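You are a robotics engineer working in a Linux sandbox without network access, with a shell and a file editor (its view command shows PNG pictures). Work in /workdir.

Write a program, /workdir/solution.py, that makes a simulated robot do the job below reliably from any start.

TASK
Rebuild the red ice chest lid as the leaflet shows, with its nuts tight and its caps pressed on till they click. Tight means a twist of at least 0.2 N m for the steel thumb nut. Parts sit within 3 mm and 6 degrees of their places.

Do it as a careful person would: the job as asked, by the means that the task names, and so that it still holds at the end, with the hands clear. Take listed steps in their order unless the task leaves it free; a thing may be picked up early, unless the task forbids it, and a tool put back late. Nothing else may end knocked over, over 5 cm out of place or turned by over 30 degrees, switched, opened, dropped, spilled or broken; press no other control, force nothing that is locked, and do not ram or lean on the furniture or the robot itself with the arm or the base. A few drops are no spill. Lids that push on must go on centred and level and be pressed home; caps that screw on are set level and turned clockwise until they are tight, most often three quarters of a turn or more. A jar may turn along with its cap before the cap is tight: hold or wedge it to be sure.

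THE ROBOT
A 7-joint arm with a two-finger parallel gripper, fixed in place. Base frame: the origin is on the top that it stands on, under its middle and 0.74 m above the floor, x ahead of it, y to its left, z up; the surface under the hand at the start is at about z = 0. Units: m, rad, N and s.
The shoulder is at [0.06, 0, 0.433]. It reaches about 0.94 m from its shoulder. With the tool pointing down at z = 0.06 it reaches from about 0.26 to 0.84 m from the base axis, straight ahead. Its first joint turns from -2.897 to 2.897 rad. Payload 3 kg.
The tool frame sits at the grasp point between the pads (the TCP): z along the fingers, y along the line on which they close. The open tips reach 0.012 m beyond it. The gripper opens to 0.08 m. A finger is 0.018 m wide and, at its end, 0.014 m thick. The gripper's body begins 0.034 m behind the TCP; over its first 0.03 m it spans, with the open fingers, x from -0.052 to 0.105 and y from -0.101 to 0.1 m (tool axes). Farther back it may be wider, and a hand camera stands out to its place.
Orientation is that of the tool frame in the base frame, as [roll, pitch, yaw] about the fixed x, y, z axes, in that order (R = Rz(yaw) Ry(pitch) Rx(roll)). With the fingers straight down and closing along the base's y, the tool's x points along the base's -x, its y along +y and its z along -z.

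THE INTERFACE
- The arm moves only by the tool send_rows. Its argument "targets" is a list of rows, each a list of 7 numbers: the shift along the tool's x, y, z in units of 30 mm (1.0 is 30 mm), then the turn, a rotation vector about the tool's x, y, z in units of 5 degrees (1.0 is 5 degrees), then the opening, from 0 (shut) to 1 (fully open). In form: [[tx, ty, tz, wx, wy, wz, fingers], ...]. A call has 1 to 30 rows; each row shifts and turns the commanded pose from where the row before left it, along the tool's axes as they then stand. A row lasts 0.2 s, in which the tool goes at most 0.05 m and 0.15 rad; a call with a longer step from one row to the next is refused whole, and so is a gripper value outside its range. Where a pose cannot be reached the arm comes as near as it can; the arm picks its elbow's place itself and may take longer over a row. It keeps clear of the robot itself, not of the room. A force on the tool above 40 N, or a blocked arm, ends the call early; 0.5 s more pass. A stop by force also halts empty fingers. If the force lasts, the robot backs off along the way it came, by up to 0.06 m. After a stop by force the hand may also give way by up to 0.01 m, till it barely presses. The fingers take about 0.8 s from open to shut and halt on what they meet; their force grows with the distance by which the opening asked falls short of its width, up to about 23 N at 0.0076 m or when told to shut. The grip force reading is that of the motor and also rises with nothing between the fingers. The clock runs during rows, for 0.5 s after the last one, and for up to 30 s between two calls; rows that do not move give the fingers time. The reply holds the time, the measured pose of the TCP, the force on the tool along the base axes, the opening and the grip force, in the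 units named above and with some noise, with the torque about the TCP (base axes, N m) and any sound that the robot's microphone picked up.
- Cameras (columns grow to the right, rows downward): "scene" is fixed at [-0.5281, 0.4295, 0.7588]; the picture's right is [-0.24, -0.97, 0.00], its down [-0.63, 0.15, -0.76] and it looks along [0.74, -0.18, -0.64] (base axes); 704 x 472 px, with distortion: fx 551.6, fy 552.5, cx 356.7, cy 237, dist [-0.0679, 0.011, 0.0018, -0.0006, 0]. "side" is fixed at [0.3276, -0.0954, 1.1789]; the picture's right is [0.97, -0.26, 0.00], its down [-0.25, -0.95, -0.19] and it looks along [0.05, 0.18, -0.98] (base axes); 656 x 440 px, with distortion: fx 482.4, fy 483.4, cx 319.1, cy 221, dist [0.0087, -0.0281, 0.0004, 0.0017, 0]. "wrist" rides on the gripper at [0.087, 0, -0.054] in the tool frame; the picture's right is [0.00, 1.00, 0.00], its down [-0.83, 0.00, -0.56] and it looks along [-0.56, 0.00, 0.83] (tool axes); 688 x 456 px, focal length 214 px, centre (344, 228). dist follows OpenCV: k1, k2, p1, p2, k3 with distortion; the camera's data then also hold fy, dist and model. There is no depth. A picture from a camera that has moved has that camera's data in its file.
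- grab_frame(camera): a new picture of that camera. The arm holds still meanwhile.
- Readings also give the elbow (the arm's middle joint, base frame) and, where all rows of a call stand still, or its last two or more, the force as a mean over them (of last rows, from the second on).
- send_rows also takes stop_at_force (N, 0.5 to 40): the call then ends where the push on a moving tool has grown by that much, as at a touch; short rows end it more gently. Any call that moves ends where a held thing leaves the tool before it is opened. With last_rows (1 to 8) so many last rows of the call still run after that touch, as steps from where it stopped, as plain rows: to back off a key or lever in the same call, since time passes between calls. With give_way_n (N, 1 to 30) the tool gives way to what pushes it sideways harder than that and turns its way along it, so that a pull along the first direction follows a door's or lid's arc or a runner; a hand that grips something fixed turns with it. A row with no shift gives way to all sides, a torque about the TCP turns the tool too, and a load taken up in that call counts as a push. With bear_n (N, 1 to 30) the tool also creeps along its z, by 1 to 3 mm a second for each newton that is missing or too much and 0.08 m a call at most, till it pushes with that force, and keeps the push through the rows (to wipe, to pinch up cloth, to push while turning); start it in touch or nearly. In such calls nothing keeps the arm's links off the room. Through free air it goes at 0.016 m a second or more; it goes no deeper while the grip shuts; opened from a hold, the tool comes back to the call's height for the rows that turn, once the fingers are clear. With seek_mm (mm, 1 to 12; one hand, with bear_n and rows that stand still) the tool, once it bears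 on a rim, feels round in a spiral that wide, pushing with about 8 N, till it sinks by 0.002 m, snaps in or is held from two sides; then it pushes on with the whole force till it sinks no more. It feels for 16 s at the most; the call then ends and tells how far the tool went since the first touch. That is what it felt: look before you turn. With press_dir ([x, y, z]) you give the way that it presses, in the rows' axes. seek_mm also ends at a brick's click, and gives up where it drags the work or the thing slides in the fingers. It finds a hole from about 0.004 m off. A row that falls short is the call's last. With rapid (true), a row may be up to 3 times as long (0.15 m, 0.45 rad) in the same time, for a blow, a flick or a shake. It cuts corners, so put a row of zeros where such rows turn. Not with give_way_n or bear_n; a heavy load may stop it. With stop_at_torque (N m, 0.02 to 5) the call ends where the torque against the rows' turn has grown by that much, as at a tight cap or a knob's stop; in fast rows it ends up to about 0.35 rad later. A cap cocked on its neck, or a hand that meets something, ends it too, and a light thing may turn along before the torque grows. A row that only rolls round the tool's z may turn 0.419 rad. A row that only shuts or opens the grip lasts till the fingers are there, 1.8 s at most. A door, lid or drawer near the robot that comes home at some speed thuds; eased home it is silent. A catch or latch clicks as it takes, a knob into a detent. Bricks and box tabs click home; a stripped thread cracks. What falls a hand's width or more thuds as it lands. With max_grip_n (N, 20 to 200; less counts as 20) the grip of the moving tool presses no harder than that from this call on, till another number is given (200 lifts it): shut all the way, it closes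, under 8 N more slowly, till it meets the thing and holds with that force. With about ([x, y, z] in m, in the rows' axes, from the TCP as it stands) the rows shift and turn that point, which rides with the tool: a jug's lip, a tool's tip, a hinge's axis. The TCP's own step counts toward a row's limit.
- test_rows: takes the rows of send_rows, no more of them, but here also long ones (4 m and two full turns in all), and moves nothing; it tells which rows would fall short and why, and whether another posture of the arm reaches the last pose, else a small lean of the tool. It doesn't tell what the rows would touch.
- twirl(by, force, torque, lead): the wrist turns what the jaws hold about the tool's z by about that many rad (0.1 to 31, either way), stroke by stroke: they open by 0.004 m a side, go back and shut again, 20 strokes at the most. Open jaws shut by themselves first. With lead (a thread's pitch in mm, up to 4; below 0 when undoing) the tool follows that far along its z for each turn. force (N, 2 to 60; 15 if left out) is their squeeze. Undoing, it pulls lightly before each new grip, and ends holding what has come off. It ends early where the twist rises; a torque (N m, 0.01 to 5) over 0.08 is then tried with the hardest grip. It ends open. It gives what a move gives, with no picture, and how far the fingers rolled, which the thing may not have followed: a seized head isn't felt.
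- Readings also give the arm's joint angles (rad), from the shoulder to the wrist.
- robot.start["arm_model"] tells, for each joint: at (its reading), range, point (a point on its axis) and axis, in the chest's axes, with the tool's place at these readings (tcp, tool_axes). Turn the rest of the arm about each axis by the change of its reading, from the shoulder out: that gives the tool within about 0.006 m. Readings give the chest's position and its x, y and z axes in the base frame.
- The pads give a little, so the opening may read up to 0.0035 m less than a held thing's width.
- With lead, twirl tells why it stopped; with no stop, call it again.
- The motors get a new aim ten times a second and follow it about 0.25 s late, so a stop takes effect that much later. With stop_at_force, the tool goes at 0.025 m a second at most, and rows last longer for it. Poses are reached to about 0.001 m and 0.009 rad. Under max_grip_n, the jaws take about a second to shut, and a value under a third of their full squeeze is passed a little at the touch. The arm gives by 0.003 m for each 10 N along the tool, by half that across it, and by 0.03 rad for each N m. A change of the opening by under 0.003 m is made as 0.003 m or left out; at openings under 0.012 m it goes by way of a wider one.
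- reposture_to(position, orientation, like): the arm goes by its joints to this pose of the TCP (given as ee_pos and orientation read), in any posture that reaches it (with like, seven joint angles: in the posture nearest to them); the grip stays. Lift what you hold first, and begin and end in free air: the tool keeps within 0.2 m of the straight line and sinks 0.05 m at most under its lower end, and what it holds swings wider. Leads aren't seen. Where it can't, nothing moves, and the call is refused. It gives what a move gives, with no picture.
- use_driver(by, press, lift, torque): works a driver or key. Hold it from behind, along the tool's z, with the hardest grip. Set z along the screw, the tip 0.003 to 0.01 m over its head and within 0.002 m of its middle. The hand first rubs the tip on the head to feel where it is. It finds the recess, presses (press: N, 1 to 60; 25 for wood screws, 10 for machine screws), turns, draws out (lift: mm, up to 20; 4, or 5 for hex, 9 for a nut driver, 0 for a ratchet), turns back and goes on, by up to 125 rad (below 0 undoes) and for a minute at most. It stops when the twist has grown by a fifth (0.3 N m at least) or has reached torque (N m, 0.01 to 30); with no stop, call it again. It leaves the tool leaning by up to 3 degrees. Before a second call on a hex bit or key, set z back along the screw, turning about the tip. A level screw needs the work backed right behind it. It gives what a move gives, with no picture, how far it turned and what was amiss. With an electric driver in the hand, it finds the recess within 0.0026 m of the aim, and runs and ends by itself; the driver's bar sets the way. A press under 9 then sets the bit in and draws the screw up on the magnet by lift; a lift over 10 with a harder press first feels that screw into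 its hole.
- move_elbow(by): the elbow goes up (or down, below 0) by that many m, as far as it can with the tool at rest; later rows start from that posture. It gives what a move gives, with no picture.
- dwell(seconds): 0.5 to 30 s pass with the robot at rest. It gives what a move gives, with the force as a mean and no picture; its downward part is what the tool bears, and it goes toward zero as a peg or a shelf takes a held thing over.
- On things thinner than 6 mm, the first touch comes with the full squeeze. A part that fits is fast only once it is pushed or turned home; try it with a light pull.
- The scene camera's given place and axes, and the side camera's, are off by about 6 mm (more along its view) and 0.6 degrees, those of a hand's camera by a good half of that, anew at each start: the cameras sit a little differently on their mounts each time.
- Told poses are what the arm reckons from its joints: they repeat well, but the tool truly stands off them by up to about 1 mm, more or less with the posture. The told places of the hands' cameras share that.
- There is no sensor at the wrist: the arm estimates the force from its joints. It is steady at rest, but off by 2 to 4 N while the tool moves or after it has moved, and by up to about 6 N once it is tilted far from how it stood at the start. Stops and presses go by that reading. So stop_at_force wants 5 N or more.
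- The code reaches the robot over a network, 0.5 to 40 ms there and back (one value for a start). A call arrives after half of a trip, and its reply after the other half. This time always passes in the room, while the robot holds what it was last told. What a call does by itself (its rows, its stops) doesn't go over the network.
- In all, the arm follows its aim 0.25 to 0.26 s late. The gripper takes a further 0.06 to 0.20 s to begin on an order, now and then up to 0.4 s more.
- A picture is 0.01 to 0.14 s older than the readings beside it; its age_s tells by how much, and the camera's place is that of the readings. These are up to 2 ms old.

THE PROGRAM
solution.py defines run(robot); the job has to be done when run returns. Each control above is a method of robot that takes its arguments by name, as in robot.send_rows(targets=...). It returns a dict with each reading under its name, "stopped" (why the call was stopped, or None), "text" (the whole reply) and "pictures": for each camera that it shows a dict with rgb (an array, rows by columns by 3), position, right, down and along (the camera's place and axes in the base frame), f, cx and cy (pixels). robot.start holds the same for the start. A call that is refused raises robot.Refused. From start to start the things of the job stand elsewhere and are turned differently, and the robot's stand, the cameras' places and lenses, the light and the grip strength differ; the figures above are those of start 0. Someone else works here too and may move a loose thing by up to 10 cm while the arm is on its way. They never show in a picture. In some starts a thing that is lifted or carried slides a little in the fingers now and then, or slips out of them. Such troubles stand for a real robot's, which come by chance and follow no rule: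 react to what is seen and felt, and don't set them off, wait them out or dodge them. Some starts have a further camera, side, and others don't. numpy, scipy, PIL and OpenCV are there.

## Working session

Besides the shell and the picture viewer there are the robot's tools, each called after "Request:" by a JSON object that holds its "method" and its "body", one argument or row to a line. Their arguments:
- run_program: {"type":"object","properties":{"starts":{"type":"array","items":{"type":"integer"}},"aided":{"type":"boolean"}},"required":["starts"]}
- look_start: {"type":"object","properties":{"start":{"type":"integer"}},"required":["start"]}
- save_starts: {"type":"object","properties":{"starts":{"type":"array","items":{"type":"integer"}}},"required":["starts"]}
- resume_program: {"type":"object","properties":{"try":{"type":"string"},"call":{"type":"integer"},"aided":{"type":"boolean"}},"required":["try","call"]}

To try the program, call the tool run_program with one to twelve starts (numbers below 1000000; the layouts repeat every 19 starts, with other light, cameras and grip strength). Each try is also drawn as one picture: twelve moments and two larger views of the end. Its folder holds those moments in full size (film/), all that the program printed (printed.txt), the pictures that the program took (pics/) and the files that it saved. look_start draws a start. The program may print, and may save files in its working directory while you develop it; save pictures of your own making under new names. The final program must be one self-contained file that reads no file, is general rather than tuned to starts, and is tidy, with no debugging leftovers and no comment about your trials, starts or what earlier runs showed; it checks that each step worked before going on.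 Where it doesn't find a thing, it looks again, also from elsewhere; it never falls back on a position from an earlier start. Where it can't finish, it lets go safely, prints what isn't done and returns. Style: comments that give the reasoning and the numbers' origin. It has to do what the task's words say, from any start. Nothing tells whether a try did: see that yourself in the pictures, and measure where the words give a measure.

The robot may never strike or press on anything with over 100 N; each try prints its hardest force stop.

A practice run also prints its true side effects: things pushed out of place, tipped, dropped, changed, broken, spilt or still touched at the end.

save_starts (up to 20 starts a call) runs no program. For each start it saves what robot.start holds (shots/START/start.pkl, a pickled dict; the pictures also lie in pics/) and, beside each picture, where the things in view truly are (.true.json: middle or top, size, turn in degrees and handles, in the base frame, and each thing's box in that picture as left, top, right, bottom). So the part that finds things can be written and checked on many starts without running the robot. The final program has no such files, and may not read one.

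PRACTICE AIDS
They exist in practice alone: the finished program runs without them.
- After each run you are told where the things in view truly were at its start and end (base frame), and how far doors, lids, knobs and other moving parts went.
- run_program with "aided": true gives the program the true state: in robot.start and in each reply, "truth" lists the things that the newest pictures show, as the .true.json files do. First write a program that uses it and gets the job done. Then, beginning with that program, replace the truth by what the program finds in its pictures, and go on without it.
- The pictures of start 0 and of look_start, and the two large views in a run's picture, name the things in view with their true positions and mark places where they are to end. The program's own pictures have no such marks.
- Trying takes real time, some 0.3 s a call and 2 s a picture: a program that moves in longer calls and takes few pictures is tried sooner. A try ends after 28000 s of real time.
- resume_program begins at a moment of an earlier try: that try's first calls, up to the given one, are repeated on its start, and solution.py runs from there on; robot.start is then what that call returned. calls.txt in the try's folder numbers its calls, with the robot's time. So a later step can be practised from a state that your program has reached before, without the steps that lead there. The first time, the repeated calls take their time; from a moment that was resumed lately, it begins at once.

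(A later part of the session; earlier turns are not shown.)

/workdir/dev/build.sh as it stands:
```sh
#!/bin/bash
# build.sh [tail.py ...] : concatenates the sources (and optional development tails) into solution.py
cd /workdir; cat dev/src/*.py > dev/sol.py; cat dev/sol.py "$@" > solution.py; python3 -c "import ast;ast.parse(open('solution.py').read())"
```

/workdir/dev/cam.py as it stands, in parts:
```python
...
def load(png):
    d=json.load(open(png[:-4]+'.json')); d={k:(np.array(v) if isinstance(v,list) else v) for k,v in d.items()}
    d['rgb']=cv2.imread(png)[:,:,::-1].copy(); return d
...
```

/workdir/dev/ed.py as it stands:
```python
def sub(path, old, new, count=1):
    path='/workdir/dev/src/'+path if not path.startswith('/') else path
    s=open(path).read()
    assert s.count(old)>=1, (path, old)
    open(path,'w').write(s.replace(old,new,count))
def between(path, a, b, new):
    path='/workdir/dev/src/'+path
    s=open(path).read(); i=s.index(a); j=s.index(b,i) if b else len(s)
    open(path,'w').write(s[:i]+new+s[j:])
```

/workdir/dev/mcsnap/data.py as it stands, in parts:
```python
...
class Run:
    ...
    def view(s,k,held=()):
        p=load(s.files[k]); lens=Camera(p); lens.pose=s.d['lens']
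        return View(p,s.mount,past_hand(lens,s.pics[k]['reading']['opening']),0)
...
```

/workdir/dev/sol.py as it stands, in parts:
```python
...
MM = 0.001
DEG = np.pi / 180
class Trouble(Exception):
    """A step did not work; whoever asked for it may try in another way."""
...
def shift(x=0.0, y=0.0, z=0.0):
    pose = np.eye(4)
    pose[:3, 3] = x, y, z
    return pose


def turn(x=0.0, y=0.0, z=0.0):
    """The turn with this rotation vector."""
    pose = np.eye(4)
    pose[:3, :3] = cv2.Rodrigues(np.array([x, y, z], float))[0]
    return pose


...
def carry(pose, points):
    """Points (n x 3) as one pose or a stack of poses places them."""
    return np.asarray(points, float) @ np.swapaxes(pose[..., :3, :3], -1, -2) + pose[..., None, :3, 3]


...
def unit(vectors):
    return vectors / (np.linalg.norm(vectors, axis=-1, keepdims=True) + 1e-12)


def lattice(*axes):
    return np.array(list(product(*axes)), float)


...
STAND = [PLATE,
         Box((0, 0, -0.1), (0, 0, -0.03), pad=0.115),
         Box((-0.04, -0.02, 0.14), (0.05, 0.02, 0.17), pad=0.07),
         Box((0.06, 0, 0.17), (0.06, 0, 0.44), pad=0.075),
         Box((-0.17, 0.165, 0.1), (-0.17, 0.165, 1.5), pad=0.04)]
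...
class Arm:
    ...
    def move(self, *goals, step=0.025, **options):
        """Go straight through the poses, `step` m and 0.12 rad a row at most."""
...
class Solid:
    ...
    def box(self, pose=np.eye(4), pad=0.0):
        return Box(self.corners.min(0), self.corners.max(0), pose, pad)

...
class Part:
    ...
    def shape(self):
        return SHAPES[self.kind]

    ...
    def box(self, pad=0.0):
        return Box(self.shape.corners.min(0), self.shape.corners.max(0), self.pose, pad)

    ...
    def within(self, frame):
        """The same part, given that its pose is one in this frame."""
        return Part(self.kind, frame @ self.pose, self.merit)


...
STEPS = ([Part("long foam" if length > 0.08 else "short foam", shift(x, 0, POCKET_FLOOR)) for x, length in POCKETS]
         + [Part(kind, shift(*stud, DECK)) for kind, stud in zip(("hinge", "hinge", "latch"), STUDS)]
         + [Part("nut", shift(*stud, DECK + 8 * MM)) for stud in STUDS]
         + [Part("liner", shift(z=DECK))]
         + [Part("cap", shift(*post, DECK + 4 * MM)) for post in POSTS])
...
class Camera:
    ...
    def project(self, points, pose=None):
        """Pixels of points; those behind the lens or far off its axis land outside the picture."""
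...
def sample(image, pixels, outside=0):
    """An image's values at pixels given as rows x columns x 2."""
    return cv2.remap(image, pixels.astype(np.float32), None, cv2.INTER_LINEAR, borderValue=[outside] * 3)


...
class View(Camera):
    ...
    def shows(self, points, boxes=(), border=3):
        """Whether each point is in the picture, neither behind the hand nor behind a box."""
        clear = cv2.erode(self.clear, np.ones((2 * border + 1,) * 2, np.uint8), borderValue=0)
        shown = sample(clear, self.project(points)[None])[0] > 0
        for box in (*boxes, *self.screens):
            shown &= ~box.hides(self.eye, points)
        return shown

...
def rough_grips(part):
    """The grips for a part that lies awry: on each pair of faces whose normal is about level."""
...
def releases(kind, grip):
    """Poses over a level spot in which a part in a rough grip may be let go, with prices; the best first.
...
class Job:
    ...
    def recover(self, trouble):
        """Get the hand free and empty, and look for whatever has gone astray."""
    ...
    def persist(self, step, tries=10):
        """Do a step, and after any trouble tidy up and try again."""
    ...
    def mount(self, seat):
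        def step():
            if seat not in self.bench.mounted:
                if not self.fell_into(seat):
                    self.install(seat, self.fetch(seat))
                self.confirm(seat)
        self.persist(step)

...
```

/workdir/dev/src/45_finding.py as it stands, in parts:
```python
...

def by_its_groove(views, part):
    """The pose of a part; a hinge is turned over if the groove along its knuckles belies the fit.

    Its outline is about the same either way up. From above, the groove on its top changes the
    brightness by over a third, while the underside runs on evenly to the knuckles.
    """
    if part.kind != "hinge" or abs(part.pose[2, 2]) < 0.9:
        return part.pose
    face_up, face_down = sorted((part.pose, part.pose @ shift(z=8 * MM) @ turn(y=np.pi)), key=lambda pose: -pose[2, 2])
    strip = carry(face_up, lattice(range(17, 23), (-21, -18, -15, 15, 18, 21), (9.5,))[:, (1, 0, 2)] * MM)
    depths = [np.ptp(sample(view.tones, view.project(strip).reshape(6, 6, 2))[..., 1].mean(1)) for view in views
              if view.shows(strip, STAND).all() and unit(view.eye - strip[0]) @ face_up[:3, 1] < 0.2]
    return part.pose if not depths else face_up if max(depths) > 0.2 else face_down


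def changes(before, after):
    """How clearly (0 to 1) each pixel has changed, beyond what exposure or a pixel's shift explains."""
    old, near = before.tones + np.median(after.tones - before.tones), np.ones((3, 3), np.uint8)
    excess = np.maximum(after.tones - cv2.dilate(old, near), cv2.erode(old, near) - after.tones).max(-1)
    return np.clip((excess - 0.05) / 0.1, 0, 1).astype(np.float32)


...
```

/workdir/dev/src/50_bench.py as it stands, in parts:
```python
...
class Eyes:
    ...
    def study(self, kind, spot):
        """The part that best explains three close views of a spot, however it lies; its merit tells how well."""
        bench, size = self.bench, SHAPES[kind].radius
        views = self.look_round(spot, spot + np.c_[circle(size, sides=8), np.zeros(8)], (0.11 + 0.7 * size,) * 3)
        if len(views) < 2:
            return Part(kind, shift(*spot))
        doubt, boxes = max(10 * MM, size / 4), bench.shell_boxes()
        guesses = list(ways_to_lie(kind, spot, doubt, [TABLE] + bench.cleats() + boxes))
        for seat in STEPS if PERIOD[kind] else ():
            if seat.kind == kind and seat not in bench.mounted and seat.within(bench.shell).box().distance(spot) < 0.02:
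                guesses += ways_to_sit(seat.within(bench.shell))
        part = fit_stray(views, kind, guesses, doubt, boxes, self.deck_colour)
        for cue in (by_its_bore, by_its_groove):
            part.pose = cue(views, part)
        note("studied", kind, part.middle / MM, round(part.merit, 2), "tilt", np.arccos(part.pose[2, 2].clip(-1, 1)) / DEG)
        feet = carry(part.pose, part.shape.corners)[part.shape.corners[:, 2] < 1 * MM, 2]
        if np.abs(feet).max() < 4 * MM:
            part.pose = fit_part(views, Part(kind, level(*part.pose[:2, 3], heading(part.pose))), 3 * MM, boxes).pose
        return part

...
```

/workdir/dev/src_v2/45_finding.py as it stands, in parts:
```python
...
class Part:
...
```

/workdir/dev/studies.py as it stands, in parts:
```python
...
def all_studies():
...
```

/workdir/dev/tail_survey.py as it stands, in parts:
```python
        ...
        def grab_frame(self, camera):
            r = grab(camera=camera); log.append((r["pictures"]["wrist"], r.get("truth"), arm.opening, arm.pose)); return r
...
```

```bash
cd /workdir/dev; python3 - <<'EOF'
from ed import *
between('45_finding.py','def by_its_groove(','def changes(','''def by_its_face(views, part):
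    """The pose of a part; a hinge or latch, whose outline is the same either way up, may be turned over.

    A latch lies face down if its hook then stands on the table. On top of a hinge, the groove along
    the knuckles changes the brightness by over a third; its underside runs on evenly to them.
    """
    if part.kind not in ("hinge", "latch") or abs(part.pose[2, 2]) < 0.9:
        return part.pose
    up, down = sorted((part.pose, part.pose @ shift(z=8 * MM) @ turn(y=np.pi)), key=lambda pose: -pose[2, 2])
    if part.kind == "latch":
        return down if abs(carry(down, part.shape.solids[-1].corners)[:, 2].min()) < 3 * MM else up
    strip = carry(up, lattice((-21, -18, -15, 15, 18, 21), range(17, 23), (9.5,)) * MM)
    depths = [np.ptp(sample(view.tones, view.project(strip).reshape(6, 6, 2))[..., 1].mean(0)) for view in views
              if view.shows(strip, STAND).all() and unit(view.eye - strip[0]) @ up[:3, 1] < 0.2]
    return part.pose if not depths else up if max(depths) > 0.2 else down


''')
sub('50_bench.py','(by_its_bore, by_its_groove)','(by_its_bore, by_its_face)')
EOF
cd ..; bash dev/build.sh dev/tail_log.py dev/tail_run.py; cd dev; cat > t_face.py <<'EOF'
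from studies import *
S=all_studies(); M={}
for k in (0,1): M.update(pickle.load(open(f'merit_c_{k}.pkl','rb')))
for i in (239,250,254,277,278,340):
    s=S[i]; R=Run(s['run']); views=[R.view(k) for k in s['pics']]
    for pose in (M[i]['pose'],M[i]['pose']@shift(z=8*MM)@turn(y=np.pi)):
        p=Part(s['kind'],by_its_face(views,Part(s['kind'],pose))); print(i,p.kind,(p.middle/MM).round(),p.pose[2,:3].round(2))
p=Part('hinge',by_its_face(views,Part('hinge',pose)))
for g in sorted(rough_grips(p),key=lambda g:g.price+releases('hinge',g)[0][0])[:12]:
    price,pose=releases('hinge',g)[0]; print(round(g.price,1),round(price,1),g.width,(p.pose@g.pose)[2,:3].round(2),'lean',round(np.arccos(pose[2,2])/DEG),'fall',round(carry(pose,p.shape.corners)[:,2].min()/MM),pose[2,:3].round(2))
EOF
OMP_NUM_THREADS=1 python3 t_face.py; grep -n "175 \|174 \|173 \|172 " ../runs/027_start141/calls.txt | head; cat tail_run.py; cat tail_log.py
```

```text
239 latch [208. 173.  33.] [-0.01 -0.02  1.  ]
239 latch [208. 173.  33.] [-0.01 -0.02  1.  ]
250 latch [210. 171.  32.] [0. 0. 1.]
250 latch [210. 171.  32.] [0. 0. 1.]
254 latch [211. 174.  32.] [-0.01 -0.01  1.  ]
254 latch [211. 174.  32.] [-0.01 -0.01  1.  ]
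277 latch [605. 366.   7.] [0. 0. 1.]
277 latch [605. 366.   7.] [0. 0. 1.]
278 latch [585. 339.   7.] [-0.02  0.01  1.  ]
278 latch [585. 339.   7.] [-0.02  0.01  1.  ]
340 hinge [ 366. -191.    1.] [ 0.    0.1  -0.99]
340 hinge [ 366. -191.    1.] [-0.    0.1  -0.99]
0.7 12.9 0.05 [-0.45  0.   -0.89] lean 92 fall 0 [-0.    1.   -0.03]
1.1 12.9 0.05 [ 0.68 -0.   -0.73] lean 96 fall 0 [-0.    0.99 -0.1 ]
1.2 12.9 0.05 [-0.45  0.   -0.89] lean 92 fall 0 [-0.    1.   -0.03]
0.7 13.4 0.05 [-0.45 -0.   -0.89] lean 94 fall 0 [ 0.   -1.   -0.07]
0.7 13.6 0.05 [-0.45  0.   -0.89] lean 97 fall 1 [-0.    0.99 -0.12]
1.1 13.4 0.05 [ 0.68 -0.   -0.73] lean 101 fall 0 [-0.    0.98 -0.19]
1.6 12.9 0.05 [ 0.68 -0.   -0.73] lean 96 fall 0 [-0.    0.99 -0.1 ]
1.7 12.9 0.05 [-0.45  0.   -0.89] lean 92 fall 0 [-0.    1.   -0.03]
1.2 13.4 0.05 [-0.45 -0.   -0.89] lean 94 fall 0 [ 0.   -1.   -0.07]
1.2 13.4 0.05 [-0.45  0.   -0.89] lean 97 fall 0 [-0.    0.99 -0.12]
1.0 13.6 0.033 [-0.45 -0.1  -0.89] lean 98 fall 0 [-0.99  0.   -0.14]
1.0 13.6 0.033 [-0.45  0.1  -0.89] lean 98 fall 0 [ 0.99  0.   -0.14]
172:172 262.4 s send_rows
173:173 263.2 s send_rows
174:174 266.8 s reposture_to
175:175 266.8 s grab_frame


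_run, _init, _mount, _recover = run, Job.__init__, Job.mount, Job.recover
def run(robot):
    import pickle, time, traceback
    robot = Logged(robot)
    troubles = []
    def dump(job):
        b = job.bench
        return dict(n=robot.n, pic=len(robot.pics), frame=b.frame, nest=b.nest, shell=b.shell, leaflet=b.leaflet, wood=np.packbits(b.wood), bounds=b.bounds,
                    loose=[(p.kind, p.pose.copy(), p.merit) for p in b.loose], mounted=[STEPS.index(p) for p in b.mounted],
                    held=b.held and (b.held.kind, b.held.pose), strays=[(p.kind, p.pose) for p in b.strays],
                    reading={a: job.arm.reading[a] for a in ("ee_pos", "orientation", "opening", "joint angles")})
    def init(self, r):
        _init(self, r); robot.job = self
    def recover(self, trouble):
        troubles.append(dict(dump(self), why=str(trouble)))
        _recover(self, trouble)
    def mount(self, seat):
        note("=====", seat.kind, "cpu", round(time.process_time()))
        _mount(self, seat)
        for t in robot.truth or []:
            c = carry(inverse(self.placed(seat).pose), [t["centre"]])[0]
            if np.linalg.norm(c) < 0.03 and seat.kind.split()[0] in t["name"]: note("TRUTH", t["name"], c / MM, t["yaw"], t["tilt"], t["foot_top_z"])
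    _pick = Hands.pick
    def pick(self, reach):
        g = reach.grip
        note("pick", reach.part.kind, "at", (inverse(self.bench.frame) @ reach.part.pose)[:3, 3] / MM, "cost", round(float(reach.way.cost), 1), "price", round(float(g.price), 1), "lean", round(np.arccos(-reach.way.poses[-1][2, 2]) / DEG), "rough" * g.rough, "awry" * bool(reach.part.awry))
        return _pick(self, reach)
    Job.__init__, Job.mount, Job.recover, Hands.pick = init, mount, recover, pick
    try:
        _run(robot)
    except Exception:
        note(traceback.format_exc()); raise
    finally:
        job = robot.job
        pickle.dump(dict(pics=robot.pics, mount=job.eyes.mount, shell=job.bench.shell, deck=job.eyes.deck_colour, lens=job.eyes.lens.pose, troubles=troubles, end=dump(job)), open("state.pkl", "wb"))
class Logged:
    """Development only."""
    PLAIN = ("t", "ee_pos", "orientation", "force", "mean force", "ft_torque", "opening", "gripper_force", "joint angles", "elbow", "chest position", "chest axes", "joints allow a turn about the tool's z of")
    def __init__(self, robot):
        self.r = robot; self.start = robot.start; self.Refused = robot.Refused; self.n = 0
        self.f = open("log.txt", "w"); self.pics = []; self.last = robot.start; self.truth = robot.start.get("truth")
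        global say, LOG, note
        np.set_printoptions(suppress=True, precision=2, linewidth=200)
        note = lambda *w: self.note('#', *w)
        LOG = self
        def say(*w):
            print(*w); self.note("## ", *w)
    def note(self, *w):
        print(*w, file=self.f, flush=True)
    def __getattr__(self, name):
        def call(**k):
            self.n += 1
            if self.last.get("t", 0) > 2500: raise SystemError("development time cap")
            short = {a: (np.round(np.sum(b, 0)[:6] * [30, 30, 30, 5, 5, 5], 1).tolist() + [round(b[-1][6] * 80, 1), len(b)] if a == "targets" else np.round(b, 3).tolist() if isinstance(b, (list, float)) else b) for a, b in k.items() if a not in ("like", "orientation")}
            try:
                r = getattr(self.r, name)(**k)
            except self.Refused as e:
                self.note(self.n, name, k if name == "reposture_to" else short, "REFUSED", e); raise
            if name == "grab_frame":
                self.truth = r.get("truth"); self.note(self.n, name, "pic", len(self.pics))
                self.pics.append(dict(n=self.n, truth=self.truth, reading={a: self.last[a] for a in ("ee_pos", "orientation", "opening")}, held=(lambda h: h and (h.kind, h.pose))(self.__dict__.get("job") and self.job.bench.held), shell=self.__dict__.get("job") and self.job.bench.shell))
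            elif "ee_pos" in r:
                self.last = r
                extra = " | ".join(l for l in r["text"].split("\n") if l and l.split(":")[0] not in self.PLAIN)
                self.note(self.n, f"t{r['t']:.0f}", name, *short.values(), "->", r["ee_pos"], "F", r.get("mean force", r["force"]), "T", r["ft_torque"], "op", r["opening"], r["gripper_force"], *(["q", np.round(r["joint angles"], 2).tolist()] if name == "reposture_to" else []), "<<" + extra + ">>" if extra else "")
            else:
                self.note(self.n, name, *short.values(), r["text"][:200])
            job = self.__dict__.get("job")
            if job and job.bench.held and r.get("truth") and "ee_pos" in r:
                held = job.bench.held
                T = shift(*r["ee_pos"]); T[:3, :3] = Rotation.from_euler("xyz", r["orientation"]).as_matrix()
                c = (T @ held.box().frame)[:3, 3]
                ts = [t for t in r["truth"] if held.kind.split()[0] in t["name"]]
                if ts:
                    t = min(ts, key=lambda t: np.linalg.norm(t["centre"] - c))
                    self.note("   inhand", (T[:3, :3].T @ (t["centre"] - c) / MM).round(1), "yaw", round(wrap(t["yaw"] * DEG - heading(T @ held.pose), np.pi) / DEG, 1), "tilt", t["tilt"])
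            return r
        return call
```

```bash
cd /workdir/dev; ls; ls ../runs | grep -v "_start[0-9]*$" | head -30; cat replay.py; for f in tail_res*.py mk_res*; do echo "== $f"; cut -c1-200 $f | head -50; done
```

```text
base0.py
build.sh
cam.py
coarse0.py
crops.py
data.py
ed.py
feat.pkl
fit0.py
hinges.pkl
hinges2.pkl
inhand.py
lg.sh
ln.sh
m0.txt
m1.py
m1.txt
m2.py
m3.py
mc
mcsnap
merit_a_0.pkl
merit_a_1.pkl
merit_b_0.pkl
merit_b_1.pkl
merit_c_0.pkl
merit_c_1.pkl
mont.py
p1.png
p2.png
p3.png
plan.png
pp.py
replay.py
show.py
sol.py
src
src_v2
src_v3
src_v4
src_v41
src_v42
src_v43
studies.py
t_117.py
t_5.py
t_bench_plan.py
t_cal.py
t_carve.py
t_close.py
t_col.py
t_crop.py
t_det.py
t_dims.py
t_dry.py
t_ext.py
t_face.py
t_far.py
t_feas.py
t_feat.py
t_feat2.py
t_flip.py
t_foam.py
t_gloss.py
t_held.py
t_held2.py
t_held3.py
t_hinge.py
t_hinge2.py
t_hinge3.py
t_hinge4.py
t_hinge5.py
t_hinge6.py
t_knurl.py
t_lay.py
t_leaf.py
t_leaf2.py
t_leaf3.py
t_liner.py
t_liner2.py
t_merit.py
t_nb.py
t_nb2.py
t_near.py
t_near2.py
t_nut.py
t_nutmodel.py
t_over.py
t_pick.py
t_plan.py
t_shell.py
t_show.py
t_stray.py
t_study.py
t_x.py
tail_log.py
tail_run.py
tail_survey.py
twist.py
wallview.py
x.py
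x_cap.py
x_carry.py
x_drag.py
x_nut.py
"""A Job in the state that a run had at one of its troubles."""
from t_dry import *
from data import Run
def job_at(name,k,layout):
    R=Run(name); s=R.d['end'] if k is None else R.d['troubles'][k]
    r=Fake(layout); job=Job(r); b,a=job.bench,job.arm
    b.frame,b.nest,b.shell,b.leaflet,b.bounds=(s[x] for x in ('frame','nest','shell','leaflet','bounds'))
    b.wood=np.unpackbits(s['wood']).reshape(len(b.LINE),-1).astype(bool)
    b.loose=[Part(*p) for p in s['loose']]; b.mounted=[STEPS[i] for i in s['mounted']]
    a.reading=dict(s['reading'],text='',stopped=None); a.aim=r.aim=a.pose; r.q=a.joints; r.op=a.opening
    if s['held']: job.hands.hold(Part(*s['held'],1.0))
    print(s.get('why'),'bounds',b.bounds); return job,R
== tail_res*.py
== mk_res*cut: 'tail_res*.py': No such file or directory
cut: 'mk_res*': No such file or directory
```

```bash
cd /workdir/dev; cat src/20_robot.py; cat src/80_run.py; head -30 x_drag.py | cut -c1-160
```

```text
# ---------------------------------------------------------------------------
# The robot: its shape, its kinematics and its moves.
# ---------------------------------------------------------------------------

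DOWN = turn(x=np.pi)   # fingers straight down, the hand camera on the frame's +x side
TIP = 12 * MM          # the fingertips reach this far beyond the TCP
FINGER = 9 * MM        # half a finger's width
WIDE = 80 * MM         # the full opening
AXIS = np.array([0.06, 0.0])  # where the first joint's axis stands

# The robot's own stand, measured in the fixed cameras' pictures: the plate that overhangs the
# table, the foot under it, the arm's base with its column, and the pole on the plate's corner.
PLATE = Box((-0.2, -0.13, 0.073), (0.15, 0.21, 0.1), pad=3 * MM)
STAND = [PLATE,
         Box((0, 0, -0.1), (0, 0, -0.03), pad=0.115),
         Box((-0.04, -0.02, 0.14), (0.05, 0.02, 0.17), pad=0.07),
         Box((0.06, 0, 0.17), (0.06, 0, 0.44), pad=0.075),
         Box((-0.17, 0.165, 0.1), (-0.17, 0.165, 1.5), pad=0.04)]
TABLE = Box((-2, -2, -1), (2, 2, 0))


def spheres(xs, ys, zs, radius):
    return np.array([(*centre, radius) for centre in product(xs, ys, zs)])


# The hand without its fingers as spheres (x, y, z, radius) in the tool frame: the task's figures,
# refined from side views of the hand, with 2 to 3 mm to spare.
HAND = np.vstack([
    spheres((-0.013, 0.013), np.linspace(-0.094, 0.094, 13), (-0.042,), 0.011),
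    spheres((0,), np.linspace(-0.082, 0.082, 9), (-0.06, -0.088), 0.028),
    spheres((-0.044,), (-0.009, 0.009), (-0.048, -0.068), 0.012),     # box on the hand's back
    spheres((0.092,), (0,), (-0.061,), 0.021),                        # camera
    spheres((0.04, 0.06), (0,), (-0.08,), 0.016),                     # its bracket
    spheres((-0.015, 0.015), (-0.068,), (-0.127,), 0.026),            # guiding grip
    spheres((0,), (0,), (-0.13, -0.17, -0.21, -0.25), 0.049)])        # wrist
NOTHING = np.empty((0, 4))
OUT_OF_REACH = "out of reach"


def hand_spheres(opening):
    """The hand with its fingers, which step 13 mm outward between pad and root."""
    y = opening / 2 + np.array([3, 11]) * MM
    sides = np.r_[y, -y]
    return np.vstack([HAND,
                      spheres((-6 * MM, 6 * MM), sides, (9 * MM, 2 * MM, -5 * MM), 3 * MM),
                      spheres((0,), np.array([-1, 1]) * (opening / 2 + 0.014), (-0.014,), 0.009),
                      spheres((0,), np.array([-1, 1]) * (opening / 2 + 0.019), (-0.027,), 0.011)])


class Kinematics:
    """The arm as robot.start["arm_model"] gives it. All methods take stacks of postures."""

    def __init__(self, start):
        model, chest = start["arm_model"], np.array(start["chest position"])
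        self.home = np.array(model["at"])
        self.low, self.high = np.array(model["range"]).T
        self.points = np.array(model["point"]) + chest
        self.axes = unit(np.array(model["axis"]))
        self.tool = shift(*(np.array(model["tcp"]) + chest))
        self.tool[:3, :3] = Rotation.from_matrix(np.array(model["tool_axes"]).T).as_matrix()
        self.cross = [np.cross(np.eye(3), axis) for axis in self.axes]

    def forward(self, q):
        """Tool poses, and a point on each joint's axis with that axis."""
        pose = np.tile(np.eye(4), (len(q), 1, 1))
        points, axes = np.empty((2, len(q), 7, 3))
        for j, k in enumerate(self.cross):
            axes[:, j] = pose[:, :3, :3] @ self.axes[j]
            points[:, j] = pose[:, :3, :3] @ self.points[j] + pose[:, :3, 3]
            angle = (q[:, j] - self.home[j])[:, None, None]
            pose[:, :3, :3] = pose[:, :3, :3] @ (np.eye(3) + np.sin(angle) * k + (1 - np.cos(angle)) * (k @ k))
            pose[:, :3, 3] = points[:, j] - pose[:, :3, :3] @ self.points[j]
        return pose @ self.tool, points, axes

    def solve(self, goals, q, rounds=40, margin=0.04):
        """Damped least squares from postures q, kept `margin` rad off the joints' ends."""
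        low, high = self.low + margin, self.high - margin
        q = np.clip(q, low, high)
        for _ in range(rounds):
            pose, points, axes = self.forward(q)
            twist = Rotation.from_matrix(goals[:, :3, :3] @ pose[:, :3, :3].swapaxes(1, 2)).as_rotvec()
            error = np.hstack([goals[:, :3, 3] - pose[:, :3, 3], 0.3 * twist])
            jacobian = np.concatenate([np.cross(axes, pose[:, None, :3, 3] - points), 0.3 * axes], -1)
            if np.abs(error).max() < 0.05 * MM:
                break
            for _ in range(2):  # the second pass leaves out the joints that push against their ends
                square = jacobian.swapaxes(1, 2) @ jacobian + 2e-4 * np.eye(6)
                step = (jacobian @ np.linalg.solve(square, error[..., None]))[..., 0]
                stuck = ((q <= low) & (step < 0)) | ((q >= high) & (step > 0))
                jacobian = jacobian * ~stuck[..., None]
            step /= np.maximum(1, np.abs(step).max(1, keepdims=True) / 0.4)
            q = np.clip(q + step, low, high)
        return q, np.abs(error).max(1) < 0.5 * MM

    def seeds(self, goal):
        """Starting postures for a pose: the elbow up, then swung to either side."""
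        # What lies right behind the robot is reached by its right side, as the pole stands on its left.
        azimuth = wrap(np.arctan2(goal[1, 3] - AXIS[1], goal[0, 3] - AXIS[0]) + 15 * DEG) - 15 * DEG
        roll = wrap(azimuth - np.arctan2(goal[1, 1], goal[0, 1]) + np.pi / 2 + 0.8) - 0.8
        rows = []
        for swing, wrist in ((0, 0), (0.5, -0.9), (-0.5, 0.9), (0.9, -1.6), (-0.9, 1.6), (0, 1.4), (0, -1.4)):
            rows.append([azimuth - swing, 0.6, swing, 2.4, wrist, 0.5, wrap(roll - 0.7 * wrist + 0.8) - 0.8])
        return np.array(rows)

    def links(self, q):
        """Tool poses, and the arm from elbow to wrist as spheres (centres, radii)."""
        pose, points, axes = self.forward(q)
        elbow, wrist, flange = points[:, 3], points[:, 5], points[:, 6]
        along, bulge = axes[:, 4], axes[:, 5]
        centres = [wrist, (wrist + flange) / 2, wrist + 0.075 * bulge, wrist + 0.07 * bulge - 0.09 * along,
                   wrist + 0.035 * bulge - 0.18 * along, wrist - 0.27 * along, elbow]
        return pose, np.stack(centres, 1), np.array([0.06, 0.05, 0.058, 0.05, 0.055, 0.065, 0.1])


@dataclass(eq=False)
class Way:
    """Tool poses that rows will join, from free air to the work, and the posture at the first."""
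    cost: float
    poses: np.ndarray
    posture: np.ndarray
    choice: int = 0   # which of several ends it leads to


class Arm:
    """Plans and makes moves. `obstacles()` gives the boxes that the arm is to keep off."""

    def __init__(self, robot, obstacles):
        self.robot, self.obstacles = robot, obstacles
        self.kinematics = Kinematics(robot.start)
        self.reading = robot.start
        self.aim = self.pose      # the commanded pose, from which the next row starts
        self.fingers = WIDE       # the commanded opening
        self.load = NOTHING       # spheres round what is held, in the tool frame
        self.vain = []            # poses that the arm failed to get to
        self.snaps = 0            # how many the microphone has picked up

    @property
    def pose(self):
        pose = shift(*self.reading["ee_pos"])
        pose[:3, :3] = Rotation.from_euler("xyz", self.reading["orientation"]).as_matrix()
        return pose

    @property
    def joints(self):
        return np.array(self.reading["joint angles"])

    @property
    def opening(self):
        return self.reading["opening"]

    def told(self, words):
        return words in self.reading["text"]

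    @property
    def dropped(self):
        return self.told("left the tool")

    def call(self, control, **arguments):
        try:
            self.reading = getattr(self.robot, control)(**arguments)
        except self.robot.Refused as refusal:
            raise Trouble(f"{control} was refused: {refusal}") from None
        self.snaps += self.told("snap")
        return self.reading["stopped"]

    # -- planning --

    def hand_gap(self, poses, opening, boxes, load=NOTHING, table=True):
        shape = np.vstack([hand_spheres(opening), load])
        return clearance(boxes + STAND + [TABLE] * table, carry(poses, shape[:, :3]), shape[:, 3])

    def gap(self, q, opening, boxes, load=NOTHING):
        """The least gap between the whole arm, in each posture, and everything else."""
        poses, centres, radii = self.kinematics.links(q)
        return np.minimum(self.hand_gap(poses, opening, boxes, load), clearance(boxes + STAND + [TABLE], centres, radii))

    def postures(self, ways, opening, boxes, load=NOTHING):
        """For each way (poses that rows will join), the best posture at its first pose and its cost.

        The cost is infinite where the arm cannot follow the way clear of the boxes.
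        """
        ways = np.array(ways)
        best, cost = np.zeros((len(ways), 7)), np.full(len(ways), np.inf)
        free = np.flatnonzero((self.hand_gap(ways, opening, boxes, load) > 0).all(1))
        if len(free):
            seeds = np.array([self.kinematics.seeds(ways[i, -1]) for i in free])
            owner, q = np.repeat(free, seeds.shape[1]), seeds.reshape(-1, 7)
            # Solve the last pose first, as it is the tightest, and walk back from there.
            room = np.full(len(q), np.inf)
            for k in reversed(range(ways.shape[1])):
                if len(q):
                    last = k == ways.shape[1] - 1
                    new, good = self.kinematics.solve(ways[owner, k], q, 40 if last else 12)
                    good &= last | (np.abs(new - q).max(1) < 1.2)
                    good[good] = self.gap(new[good], opening, boxes, load) > 0
                    room = np.minimum(room, np.minimum(new - self.kinematics.low, self.kinematics.high - new).min(1))
                    owner, q, room = owner[good], new[good], room[good]
            # An upright elbow and a straight wrist, well off the joints' ends, track rows best.
            # The robot refuses many postures with the elbow far out or the wrist turned over.
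            swing, wrist = np.abs(q[:, 2]), np.abs(q[:, 4])
            price = (0.3 * swing + 0.3 * wrist + 4 * np.maximum(0, 0.2 - room) + 0.05 * np.abs(q - self.joints).sum(1)
                     + 3 * np.maximum(0, swing - 0.9) + 2 * ((wrist > 1.7) & (q[:, 5] < -0.12)))
            for i, posture, amount in zip(owner, q, price):
                if amount < cost[i]:
                    best[i], cost[i] = posture, amount
        for pose in self.vain:
            cost[free] += [3 * any(differ(pose, ways[i, k]) < 0.02 for k in (0, -1)) for i in free]
        return best, cost

    def way_in(self, ends, opening, boxes, load, height, prices=0.0):
        """The cheapest way down to one of the tool poses `ends` from `height` above it, or None.

        It leads straight down if it can. Under the stand's plate it has a level leg from the side,
        on which a long load may also have to swing round.
        """
        ends = np.array(ends)
        costs = self.postures(ends[:, None], opening, boxes)[1] + prices
        usable = [k for k in np.argsort(costs) if np.isfinite(costs[k])]
        legs = [(far, (0,)) for far in (0, 0.04, 0.08, 0.13, 0.2)]
        if np.ptp(load[:, :3], axis=0).max() > 0.2:
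            legs += [(far, (-70, -35, 35, 70)) for far in (0.02, 0.06)]
        for far, swings in legs if usable else ():
            # The leg's heights clear the table, the cleats, small parts, the foam or the studs.
            moves = [(far * np.cos(angle), far * np.sin(angle), low * MM, swing * DEG) for angle, low, swing in
                     product(np.arange(0, 360, 30) * DEG, (5, 14, 22, 35, 46), swings)] if far else [(0, 0, height, 0)]
            options = list(product(usable[:3] if far else usable, moves))
            corners = np.array([((x, y, height, swing), (x, y, low, swing), (0, 0, low, 0), (0, 0, 0, 0))
                                for _, (x, y, low, swing) in options])
            steps = np.linspace(corners[:, :-1], corners[:, 1:], 6, endpoint=False, axis=2).reshape(-1, 18, 4)
            poses = np.repeat(ends[[k for k, _ in options], None], 19, 1)
            poses[:, :18, :3, 3] += steps[..., :3]
            spins = Rotation.from_rotvec(steps.reshape(-1, 4)[:, 3:] * (0, 0, 1)).as_matrix().reshape(-1, 18, 3, 3)
            poses[:, :18, :3, :3] = spins @ poses[:, :18, :3, :3]
            gaps = self.hand_gap(poses[:, 0], opening, boxes, load) - 6 * MM
            for up in (0.025, 0.05):   # its upper end must not lie under the plate
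                gaps[gaps > 0] *= self.hand_gap(shift(z=up) @ poses[gaps > 0, 0], opening, [], load) > 2 * MM
            for k in (12, 6, 9, 3, 11, 10, 8, 7, 5, 4) if far else ():
                gaps[gaps > 0] = np.minimum(gaps[gaps > 0], self.hand_gap(poses[gaps > 0, k], opening, boxes, load))
            free = gaps > 0
            free[free] = self.hand_gap(poses[free, 13:], opening, [], load, table=False).min(1, initial=1) > 0
            order = sorted(np.flatnonzero(free), key=lambda i: -gaps[i])[:30]
            if order:
                postures, totals = self.postures(poses[order][:, (0, 6, 12, 15, 18)], opening, boxes)
                totals += 4 * far + 100 * np.maximum(0, 4 * MM - gaps[order])
                totals += np.broadcast_to(prices, len(ends))[[options[i][0] for i in order]]
                best = totals.argmin()
                if np.isfinite(totals[best]):
                    corners = (0, 6, 12, 18) if far else (0, 18)
                    return Way(totals[best], poses[order[best], corners], postures[best], options[order[best]][0])
        return None

    def rolling_room(self, q, opening, boxes):
        """How far the last joint can turn back and forth from a posture, in steps of 10 degrees."""
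        room = []
        for way in (-1, 1):
            turned = q + way * np.arange(1, 31)[:, None] * np.eye(7)[6] * 10 * DEG
            free = (turned[:, 6] > self.kinematics.low[6] + 0.05) & (turned[:, 6] < self.kinematics.high[6] - 0.05)
            free &= self.hand_gap(self.kinematics.forward(turned)[0], opening, boxes) > 0
            room.append(int(np.argmin(np.append(free, False))))
        return room

    def route(self, goal, margin):
        """Postures that lead to the goal posture by straight joint moves, `margin` off everything; or None."""
        boxes, start = self.obstacles(), self.joints
        ends = np.array([start, goal])
        slack = self.gap(ends, self.opening, boxes, self.load) - 2 * MM

        def free(a, b):
            """The margin shrinks near an end that is itself closer to something."""
            q = np.linspace(a, b, 3 + int(np.abs(b - a).max() / 0.03))
            poses = self.kinematics.forward(q)[0]
            away = np.abs(q[:, None] - ends).max(-1)
            needed = np.minimum(margin, (slack + 0.02 * away).min(1))
            sinks = min(poses[0, 2, 3], poses[-1, 2, 3]) - poses[:, 2, 3].min()
            return sinks < 0.04 and all((self.gap(q[k::4], self.opening, boxes, self.load) >= needed[k::4]).all()
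                                        for k in (2, 0, 1, 3) if k < len(q))

        if free(start, goal):
            return [goal]
        # Otherwise go by postures above and beside the two ends, the nearest that will do.
        moves = [(0, 0, up) for up in (0.03, 0.07, 0.12, 0.2, 0.3)]
        moves += [(far * np.cos(angle), far * np.sin(angle), up) for far, up, angle in
                  product((0.08, 0.18), (0.02, 0.07, 0.18), np.arange(0, 360, 60) * DEG)]
        moves.sort(key=lambda move: np.hypot(*move[:2]) + move[2])

        def onward(path):
            pose = self.kinematics.forward(path[-1][None])[0][0]
            found, good = self.kinematics.solve(np.array([shift(*move) @ pose for move in moves]),
                                                np.tile(path[-1], (len(moves), 1)), 20)
            good &= self.gap(found, self.opening, boxes, self.load) > margin
            return [path + [stop] for stop in found[good] if free(path[-1], stop)]

        sides = [[[end]] + onward([end]) for end in ends]
        for side in sides:   # out of a narrow place it takes two moves
            if 1 < len(side) < 8:
                side += onward(side[-1]) + onward(side[len(side) // 2])
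        for i, j in sorted(product(*map(range, map(len, sides))), key=sum)[1:400]:
            if free(sides[0][i][-1], sides[1][j][-1]):
                return sides[0][i][1:] + sides[1][j][::-1]
        # Last, by an upright posture 0.45 m out and 0.4 m up, where the hand can turn freely.
        for share in (0.5, 0.0, 1.0):
            middle = start + (goal - start) * share
            middle = np.array([middle[0] + middle[2], -0.25, 0, 2.4, 0, 1.0, middle[6] + 0.7 * middle[4]])
            middle = np.clip(middle, self.kinematics.low + 0.1, self.kinematics.high - 0.1)
            out, back = (next((path for path in side if free(path[-1], middle)), None) for side in sides)
            if out and back:
                return out[1:] + [middle] + back[::-1]
        return None

    # -- moving --

    def reposture(self, goal, q):
        stopped = self.call("reposture_to", position=goal[:3, 3].tolist(), like=q.tolist(),
                            orientation=Rotation.from_matrix(goal[:3, :3]).as_euler("xyz").tolist())
        self.aim = self.pose if stopped else goal
        return stopped

    def leg(self, goal, q):
        """One straight joint move.

        reposture_to swings the tool at up to 0.4 m/s, which is too brisk with a part in the hand, and
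        it is refused close to the robot's stand. Rows then trace the same arc, at 0.1 m/s with a load.
        """
        if not len(self.load):
            with suppress(Trouble):
                return self.reposture(goal, q)
        arc = np.linspace(self.joints, q, 2 + int(np.abs(q - self.joints).max() / 0.2))[1:-1]
        stopped = self.move(*self.kinematics.forward(arc)[0], goal, step=0.02 if len(self.load) else 0.04)
        if stopped:
            return self.reposture(goal, q) if stopped == OUT_OF_REACH else stopped
        # Rows leave the elbow to the robot. Small steps bring it to its place and keep the tool still.
        with suppress(Trouble):
            for like in np.linspace(self.joints, q, 1 + int(np.abs(q - self.joints).max() / 0.25))[1:]:
                stopped = stopped or self.reposture(goal, like)
        return stopped

    def travel(self, pose, posture):
        """Go to a pose in free air."""
        try:
            steps, last = [], self.joints
            if not (stops := self.route(posture, 15 * MM) or self.route(posture, 6 * MM)):
                raise Trouble("there is no free way for the arm")
            for stop in stops:
                # Short legs keep the tool near the straight line, as reposture_to demands.
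                legs = 1 + int(np.abs(stop - last)[:4].max() / 1.1)
                steps += list(np.linspace(last, stop, legs + 1)[1:])
                last = stop
            for q, goal in zip(steps, [*self.kinematics.forward(np.array(steps))[0][:-1], pose]):
                if stopped := self.leg(goal, q):
                    raise Trouble(f"the arm was stopped on its way: {stopped}")
        except Trouble:
            if not self.dropped:
                self.vain.append(pose)
            raise

    def row(self, start, goal):
        change = inverse(start) @ goal
        twist = Rotation.from_matrix(change[:3, :3]).as_rotvec()
        return [*(change[:3, 3] / 0.03).tolist(), *(twist / (5 * DEG)).tolist(), self.fingers / WIDE]

    def send(self, poses, **options):
        """Send one row for each pose; gives the reason if the tool did not get to the last."""
        for first in range(0, len(poses), 30):
            some = poses[first:first + 30]
            stopped = self.call("send_rows", targets=list(map(self.row, [self.aim] + some, some)), **options)
            if self.told("row's line"):   # after a touch, the commanded pose is as far along as the tool got
                way = unit(some[-1][:3, 3] - self.aim[:3, 3])
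                self.aim = shift(*way * (way @ (self.pose[:3, 3] - self.aim[:3, 3]))) @ self.aim
            elif stopped or self.told(OUT_OF_REACH):
                self.aim = self.pose
                stopped = stopped or (OUT_OF_REACH if differ(self.pose, some[-1]) > 2 * MM else None)
            else:
                self.aim = some[-1]
            if stopped:
                return stopped
        return None

    def move(self, *goals, step=0.025, **options):
        """Go straight through the poses, `step` m and 0.12 rad a row at most."""
        poses = []
        for start, goal in zip((self.aim,) + goals, goals):
            way = goal[:3, 3] - start[:3, 3]
            twist = Rotation.from_matrix(start[:3, :3].T @ goal[:3, :3]).as_rotvec()
            count = 1 + int(max(np.linalg.norm(way) / step, np.linalg.norm(twist) / 0.12))
            poses += [shift(*way * share) @ start @ turn(*twist * share) for share in np.arange(1, count + 1) / count]
        return self.send(poses, **options)

    def rolling(self, start, angle):
        """Poses that roll the tool about its z; rows that do nothing else may turn 0.419 rad each."""
        count = 1 + int(abs(angle) / 0.4)
        return [start @ turn(z=angle * k / count) for k in range(1, count + 1)]

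    def roll(self, angle, sink=0.0, **options):
        """Go `sink` along the fingers, then roll."""
        start = self.aim @ shift(z=sink)
        return self.send([start] * bool(sink) + self.rolling(start, angle), **options)

    def can_roll(self, angle):
        poses = self.rolling(self.aim, angle)
        rows = list(map(self.row, [self.aim] + poses, poses))
        return "every row is in reach" in self.robot.test_rows(targets=rows)["text"]

    def set_fingers(self, opening, **options):
        self.fingers = float(np.clip(opening, 0, WIDE))
        for _ in range(2):   # a stop by force halts the fingers, but makes the hand give way
            if not self.call("send_rows", targets=[[0] * 6 + [self.fingers / WIDE]], **options):
                break
            self.aim = self.pose

    def finish(self):
        """Leave the hand empty, open and well clear of the work."""
        arm, hands, bench = self.arm, self.hands, self.bench
        hands.back_out()
        if bench.held and hands.feels(bench.held.kind, hands.grip):
            with suppress(Trouble):
                hands.put_aside()
        if bench.held and hands.feels(bench.held.kind, hands.grip):   # with no free spot, onto whatever is below
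            above = arm.aim
            arm.move(shift(z=-above[2, 3] + TIP) @ above, step=0.005, stop_at_force=Hands.TOUCH)
            hands.let_go()
            arm.move(above)
        hands.hold(None)
        arm.set_fingers(WIDE)
        if bench.shell is not None:
            poses = self.eyes.aims((*bench.shell[:2, 3], DECK), (0.32,))
            self.eyes.look(poses, np.maximum(poses[:, 2, 3] - 0.18, 0))

    def undone(self):
        left = [seat.kind for seat in STEPS if seat not in self.bench.mounted]
        if self.bench.shell is not None and apart(self.bench.shell, self.bench.nest) > 0.01:
            left.append("the lid back in its nest")
        return left


def run(robot):
    job = Job(robot)
    try:
        job.rebuild()
    except Trouble as trouble:
        print(f"Stopped, because {trouble}. Not done: {', '.join(job.undone()) or 'the last check'}.")
    else:
        print("The lid is rebuilt.")
    try:
        job.finish()
    except Trouble as trouble:
        print(f"The hand could not withdraw: {trouble}.")


WORLD={1: {'nest': [[-1.0, -0.0, 0.0, 0.39], [0.0, -1.0, 0.0, -0.26], [0.0, 0.0, 1.0, 0.0], [0.0, 0.0, 0.0, 1.0]], 'leaflet': [[-1.0, -0.0, 0.0, 0.384], [0.0, -

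def tru(robot,kind,near):
    ts=[t for t in robot.truth or [] if kind.split()[0] in t["name"]]
    if ts:
        t=min(ts,key=lambda t:np.linalg.norm(np.array(t["centre"])-near)); return t["centre"],t["yaw"],t["tilt"]

def setup(robot):
    job=Job(robot); robot.job=job; b=job.bench
    T=robot.start["truth"]
    def miss(n): return sum(min(np.linalg.norm(np.array(p)[:2,3]-t["centre"][:2]) for k,p in WORLD[n]["loose"]) for t in T if "foam" in t["name"] or "nut" in t[
    n=min(WORLD,key=miss); note("layout",n)
    job.eyes.find_shell(); b.leaflet=np.array(WORLD[n]["leaflet"]); b.loose=[Part(k,np.array(p),1) for k,p in WORLD[n]["loose"]]
    X,Y=np.meshgrid(b.LINE,b.LINE); b.wood=(X<0.62)&(X>-0.8)&(Y>-0.375)&(Y<0.43); b.bounds=[0.62,-0.375,0.43]
    return n,job

def test_drag(robot,job,p):
    w=job.hands.plan_drag(p); before=p.pose
    note("DRAG",p.kind,p.pose[:2,3],w and (w.poses[1][:3,2],(w.poses[3]-w.poses[1])[:2,3]/MM))
    if not w: return
    try:
        job.hands.drag(p,w); job.eyes.snap()
        note("DRAGGED",p.kind,"expected",p.box().frame[:3,3]/MM,heading(p.pose)/DEG,"truth",tru(robot,p.kind,p.pose[:3,3]))
    except Trouble as e:
        note("FAILED",e); job.hands.back_out()

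def run(robot):
    robot=Logged(robot); n,job=setup(robot); b,H,arm=job.bench,job.hands,job.arm
```

```bash
cd /workdir/dev; cat > mk_resume.py <<'EOF'
"""mk_resume.py UPTO RUN:k ... : a tail that goes on from trouble k of a run, up to step UPTO"""
import sys,pickle,base64,zlib,numpy as np
states={}
for a in sys.argv[2:]:
    name,k=a.split(':'); d=pickle.load(open(f'/workdir/runs/{name}/state.pkl','rb')); s=d['troubles'][int(k)]
    st=pickle.load(open(f'/workdir/shots/{name.split("start")[1]}/start.pkl','rb'))
    states[a]=dict(s,mount=d['mount'],deck=d['deck'],arm_model=st['arm_model'],chest=st['chest position'])
    print(a,'call',s['n'],s['why'][:70],'mounted',len(s['mounted']))
blob=base64.b64encode(zlib.compress(pickle.dumps(states))).decode()
open('/workdir/dev/tail_resume.py','w').write(f'''

def run(robot, _plain=run):
    import pickle, zlib, base64
    states = pickle.loads(zlib.decompress(base64.b64decode("{blob}")))
    r = robot.dwell(seconds=0.5)
    s = min(states.values(), key=lambda s: np.linalg.norm(np.subtract(s["reading"]["ee_pos"], r["ee_pos"])))
    robot.start = dict(r, arm_model=s["arm_model"], pictures=robot.grab_frame(camera="wrist")["pictures"], **{{"chest position": s["chest"]}})
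    def rebuild(job):
        b, e = job.bench, job.eyes
        b.frame, b.nest, b.shell, b.leaflet, b.bounds = (s[x] for x in ("frame", "nest", "shell", "leaflet", "bounds"))
        b.wood = np.unpackbits(s["wood"]).reshape(len(b.LINE), -1).astype(bool)
        b.loose = [Part(*p) for p in s["loose"]]; b.mounted = [STEPS[i] for i in s["mounted"]]
        b.strays = [Part(*p, 1.0) for p in s["strays"]] + ([Part(*s["held"], 1.0).within(job.arm.pose)] if s["held"] else [])
        e.mount, e.deck_colour = s["mount"], s["deck"]
        b.reserved.append(Part("lid", b.nest).box(0.04))
        job.arm.fingers = job.arm.opening
        job.arm.move(job.arm.aim @ shift(z=-0.03))
        job.persist(lambda: job.recover(Trouble()))
        e.portraits = job.persist(e.follow_shell)
        for seat in STEPS[:{sys.argv[1]}]:
            job.mount(seat)
    Job.rebuild = rebuild
    _plain(robot)
''')
EOF
python3 - <<'EOF'
import pickle
for n in ('027_start141','027_start133'):
    for k,s in enumerate(pickle.load(open(f'/workdir/runs/{n}/state.pkl','rb'))['troubles']): print(n,k,s['n'],s['why'][:90],len(s['mounted']),s['held'] and s['held'][0])
EOF
```

```text
027_start141 0 170 the arm was stopped on its way: stopped in row 7: the held thing left the tool; the comman 4 hinge
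027_start141 1 284 the nut slipped out of the fingers 7 nut
027_start133 0 251 the latch slipped out of the fingers 6 latch
027_start133 1 281 the arm was stopped on its way: stopped in row 7: the held thing left the tool; the comman 6 latch
027_start133 2 334 the arm was stopped on its way: stopped in row 10: the held thing left the tool; the comma 7 nut
027_start133 3 451 the arm was stopped on its way: the held thing left the tool; the commanded pose is now th 7 nut
027_start133 4 897 the nut is not where it was seen 9 None
027_start133 5 1118 the fingers closed to 0 mm on the nut 9 None
```

Request:
{"method": "save_starts", "body": {
  "starts": [141,133]
}}

```text
shots/141: start.pkl, pics/000_scene.true.json, pics/000_wrist.true.json, pics/000_side.true.json
shots/133: start.pkl, pics/000_scene.true.json, pics/000_wrist.true.json, pics/000_side.true.json
```

```bash
cd /workdir/dev; python3 mk_resume.py 6 027_start141:0; cd ..; bash dev/build.sh dev/tail_log.py dev/tail_run.py dev/tail_resume.py
```

```text
027_start141:0 call 170 the arm was stopped on its way: stopped in row 7: the held thing left  mounted 4
```

Request:
{"method": "resume_program", "body": {
  "try": "027_start141",
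  "call": 170
}}

```text
start 141: the program crashed; ended at 2509 s after 725 calls; force stops 0; side effects: none; picture: runs/029_start141/film.png
truly, at the start (base frame, m): long foam block middle [0.594, -0.006, 0.015], turned 60.0 degrees; short foam block middle [0.415, 0.194, 0.015], turned -28.0 degrees; short foam block middle [0.62, -0.106, 0.015], turned 133.0 degrees; long foam block middle [0.532, 0.092, 0.015], turned 28.0 degrees; lid liner middle [0.235, 0.197, 0.016], turned 49.0 degrees; hinge leaf middle [0.761, -0.117, 0.006], turned -124.0 degrees; hinge leaf middle [0.301, -0.206, 0.006], turned 69.0 degrees; latch catch middle [0.688, -0.142, 0.008], turned -47.0 degrees; steel thumb nut middle [0.817, -0.06, 0.009], turned -1.0 degrees; steel thumb nut middle [0.577, -0.275, 0.009], turned -18.0 degrees; steel thumb nut middle [0.753, -0.268, 0.009], turned -151.0 degrees; press cap middle [0.57, -0.187, 0.009], turned 149.0 degrees; press cap middle [0.61, -0.345, 0.009], turned -75.0 degrees; press cap middle [0.771, -0.042, 0.009], turned 51.0 degrees; press cap middle [0.539, -0.305, 0.009], turned 179.0 degrees; lid shell middle [0.403, -0.035, 0.022], turned -45.0 degrees
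truly, at the end (base frame, m): long foam block middle [0.342, 0.028, 0.023], turned 135.0 degrees; short foam block middle [0.382, -0.014, 0.023], turned -46.0 degrees; short foam block middle [0.425, -0.055, 0.023], turned 135.0 degrees; long foam block middle [0.466, -0.098, 0.023], turned 134.0 degrees; lid liner middle [0.235, 0.197, 0.016], turned 49.0 degrees; hinge leaf middle [0.404, 0.087, 0.032], turned -45.0 degrees; hinge leaf middle [0.655, -0.247, 0.022], turned -46.0 degrees; latch catch middle [0.688, -0.142, 0.008], turned -47.0 degrees; steel thumb nut middle [0.817, -0.06, 0.009], turned -1.0 degrees; steel thumb nut middle [0.577, -0.275, 0.009], turned -18.0 degrees; steel thumb nut middle [0.753, -0.268, 0.009], turned -151.0 degrees; press cap middle [0.57, -0.187, 0.009], turned 149.0 degrees; press cap middle [0.61, -0.345, 0.009], turned -75.0 degrees; press cap middle [0.771, -0.042, 0.009], turned 51.0 degrees; press cap middle [0.539, -0.305, 0.009], turned 179.0 degrees; chest leaflet middle [0.27, 0.567, 0.133], turned -45.0 degrees
n
no hinge was found; trying again
no hinge was found; trying again
no hinge was found; trying again
no hinge was found; trying again
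Traceback (most recent call last):
  File "solution.py", line 3020, in run
    _plain(robot)
    ~~~~~~^^^^^^^
  File "solution.py", line 2991, in run
    _run(robot)
    ~~~~^^^^^^^
  File "solution.py", line 2908, in run
    job.rebuild()
    ~~~~~~~~~~~^^
  File "solution.py", line 3018, in rebuild
    job.mount(seat)
    ~~~~~~~~~^^^^^^
  File "solution.py", line 2980, in mount
    _mount(self, seat)
    ~~~~~~^^^^^^^^^^^^
  File "solution.py", line 2841, in mount
    self.persist(step)
    ~~~~~~~~~~~~^^^^^^
  File "solution.py", line 2829, in persist
    return step()
  File "solution.py", line 2839, in step
    self.install(seat, self.fetch(seat))
                       ~~~~~~~~~~^^^^^^
  File "solution.py", line 2549, in fetch
    hands.take(lambda: self.plan_fetch(seat.kind, onward))
    ~~~~~~~~~~^^^^^^^^^^^^^^^^^^^^^^^^^^^^^^^^^^^^^^^^^^^^
  File "solution.py", line 2184, in take
    if (reach := plan()) and self.pick(reach):
                 ~~~~^^
  File "solution.py", line 2549, in <lambda>
    hands.take(lambda: self.plan_fetch(seat.kind, onward))
                       ~~~~~~~~~~~~~~~^^^^^^^^^^^^^^^^^^^
  File "solution.py", line 2536, in plan_fetch
    eyes.take_stock([kind])
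    ~~~~~~~~~~~~~~~^^^^^^^^
  File "solution.py", line 1757, in take_stock
    self.sort_out(kind)
    ~~~~~~~~~~~~~^^^^^^
  File "solution.py", line 1746, in sort_out
    self.check([part])
    ~~~~~~~~~~^^^^^^^^
  File "solution.py", line 1732, in check
    self.arm.set_fingers(WIDE)
    ~~~~~~~~~~~~~~~~~~~~^^^^^^
  File "solution.py", line 556, in set_fingers
    if not self.call("send_rows", targets=[[0] * 6 + [self.fingers / WIDE]], **options):
           ~~~~~~~~~^^^^^^^^^^^^^^^^^^^^^^^^^^^^^^^^^^^^^^^^^^^^^^^^^^^^^^^^^^^^^^^^^^^
  File "solution.py", line 310, in call
    self.reading = getattr(self.robot, control)(**arguments)
                   ~~~~~~~~~~~~~~~~~~~~~~~~~~~~^^^^^^^^^^^^^
  File "solution.py", line 2934, in call
    if self.last.get("t", 0) > 2500: raise SystemError("development time cap")
                                     ^^^^^^^^^^^^^^^^^^^^^^^^^^^^^^^^^^^^^^^^^
SystemError: development time cap
```

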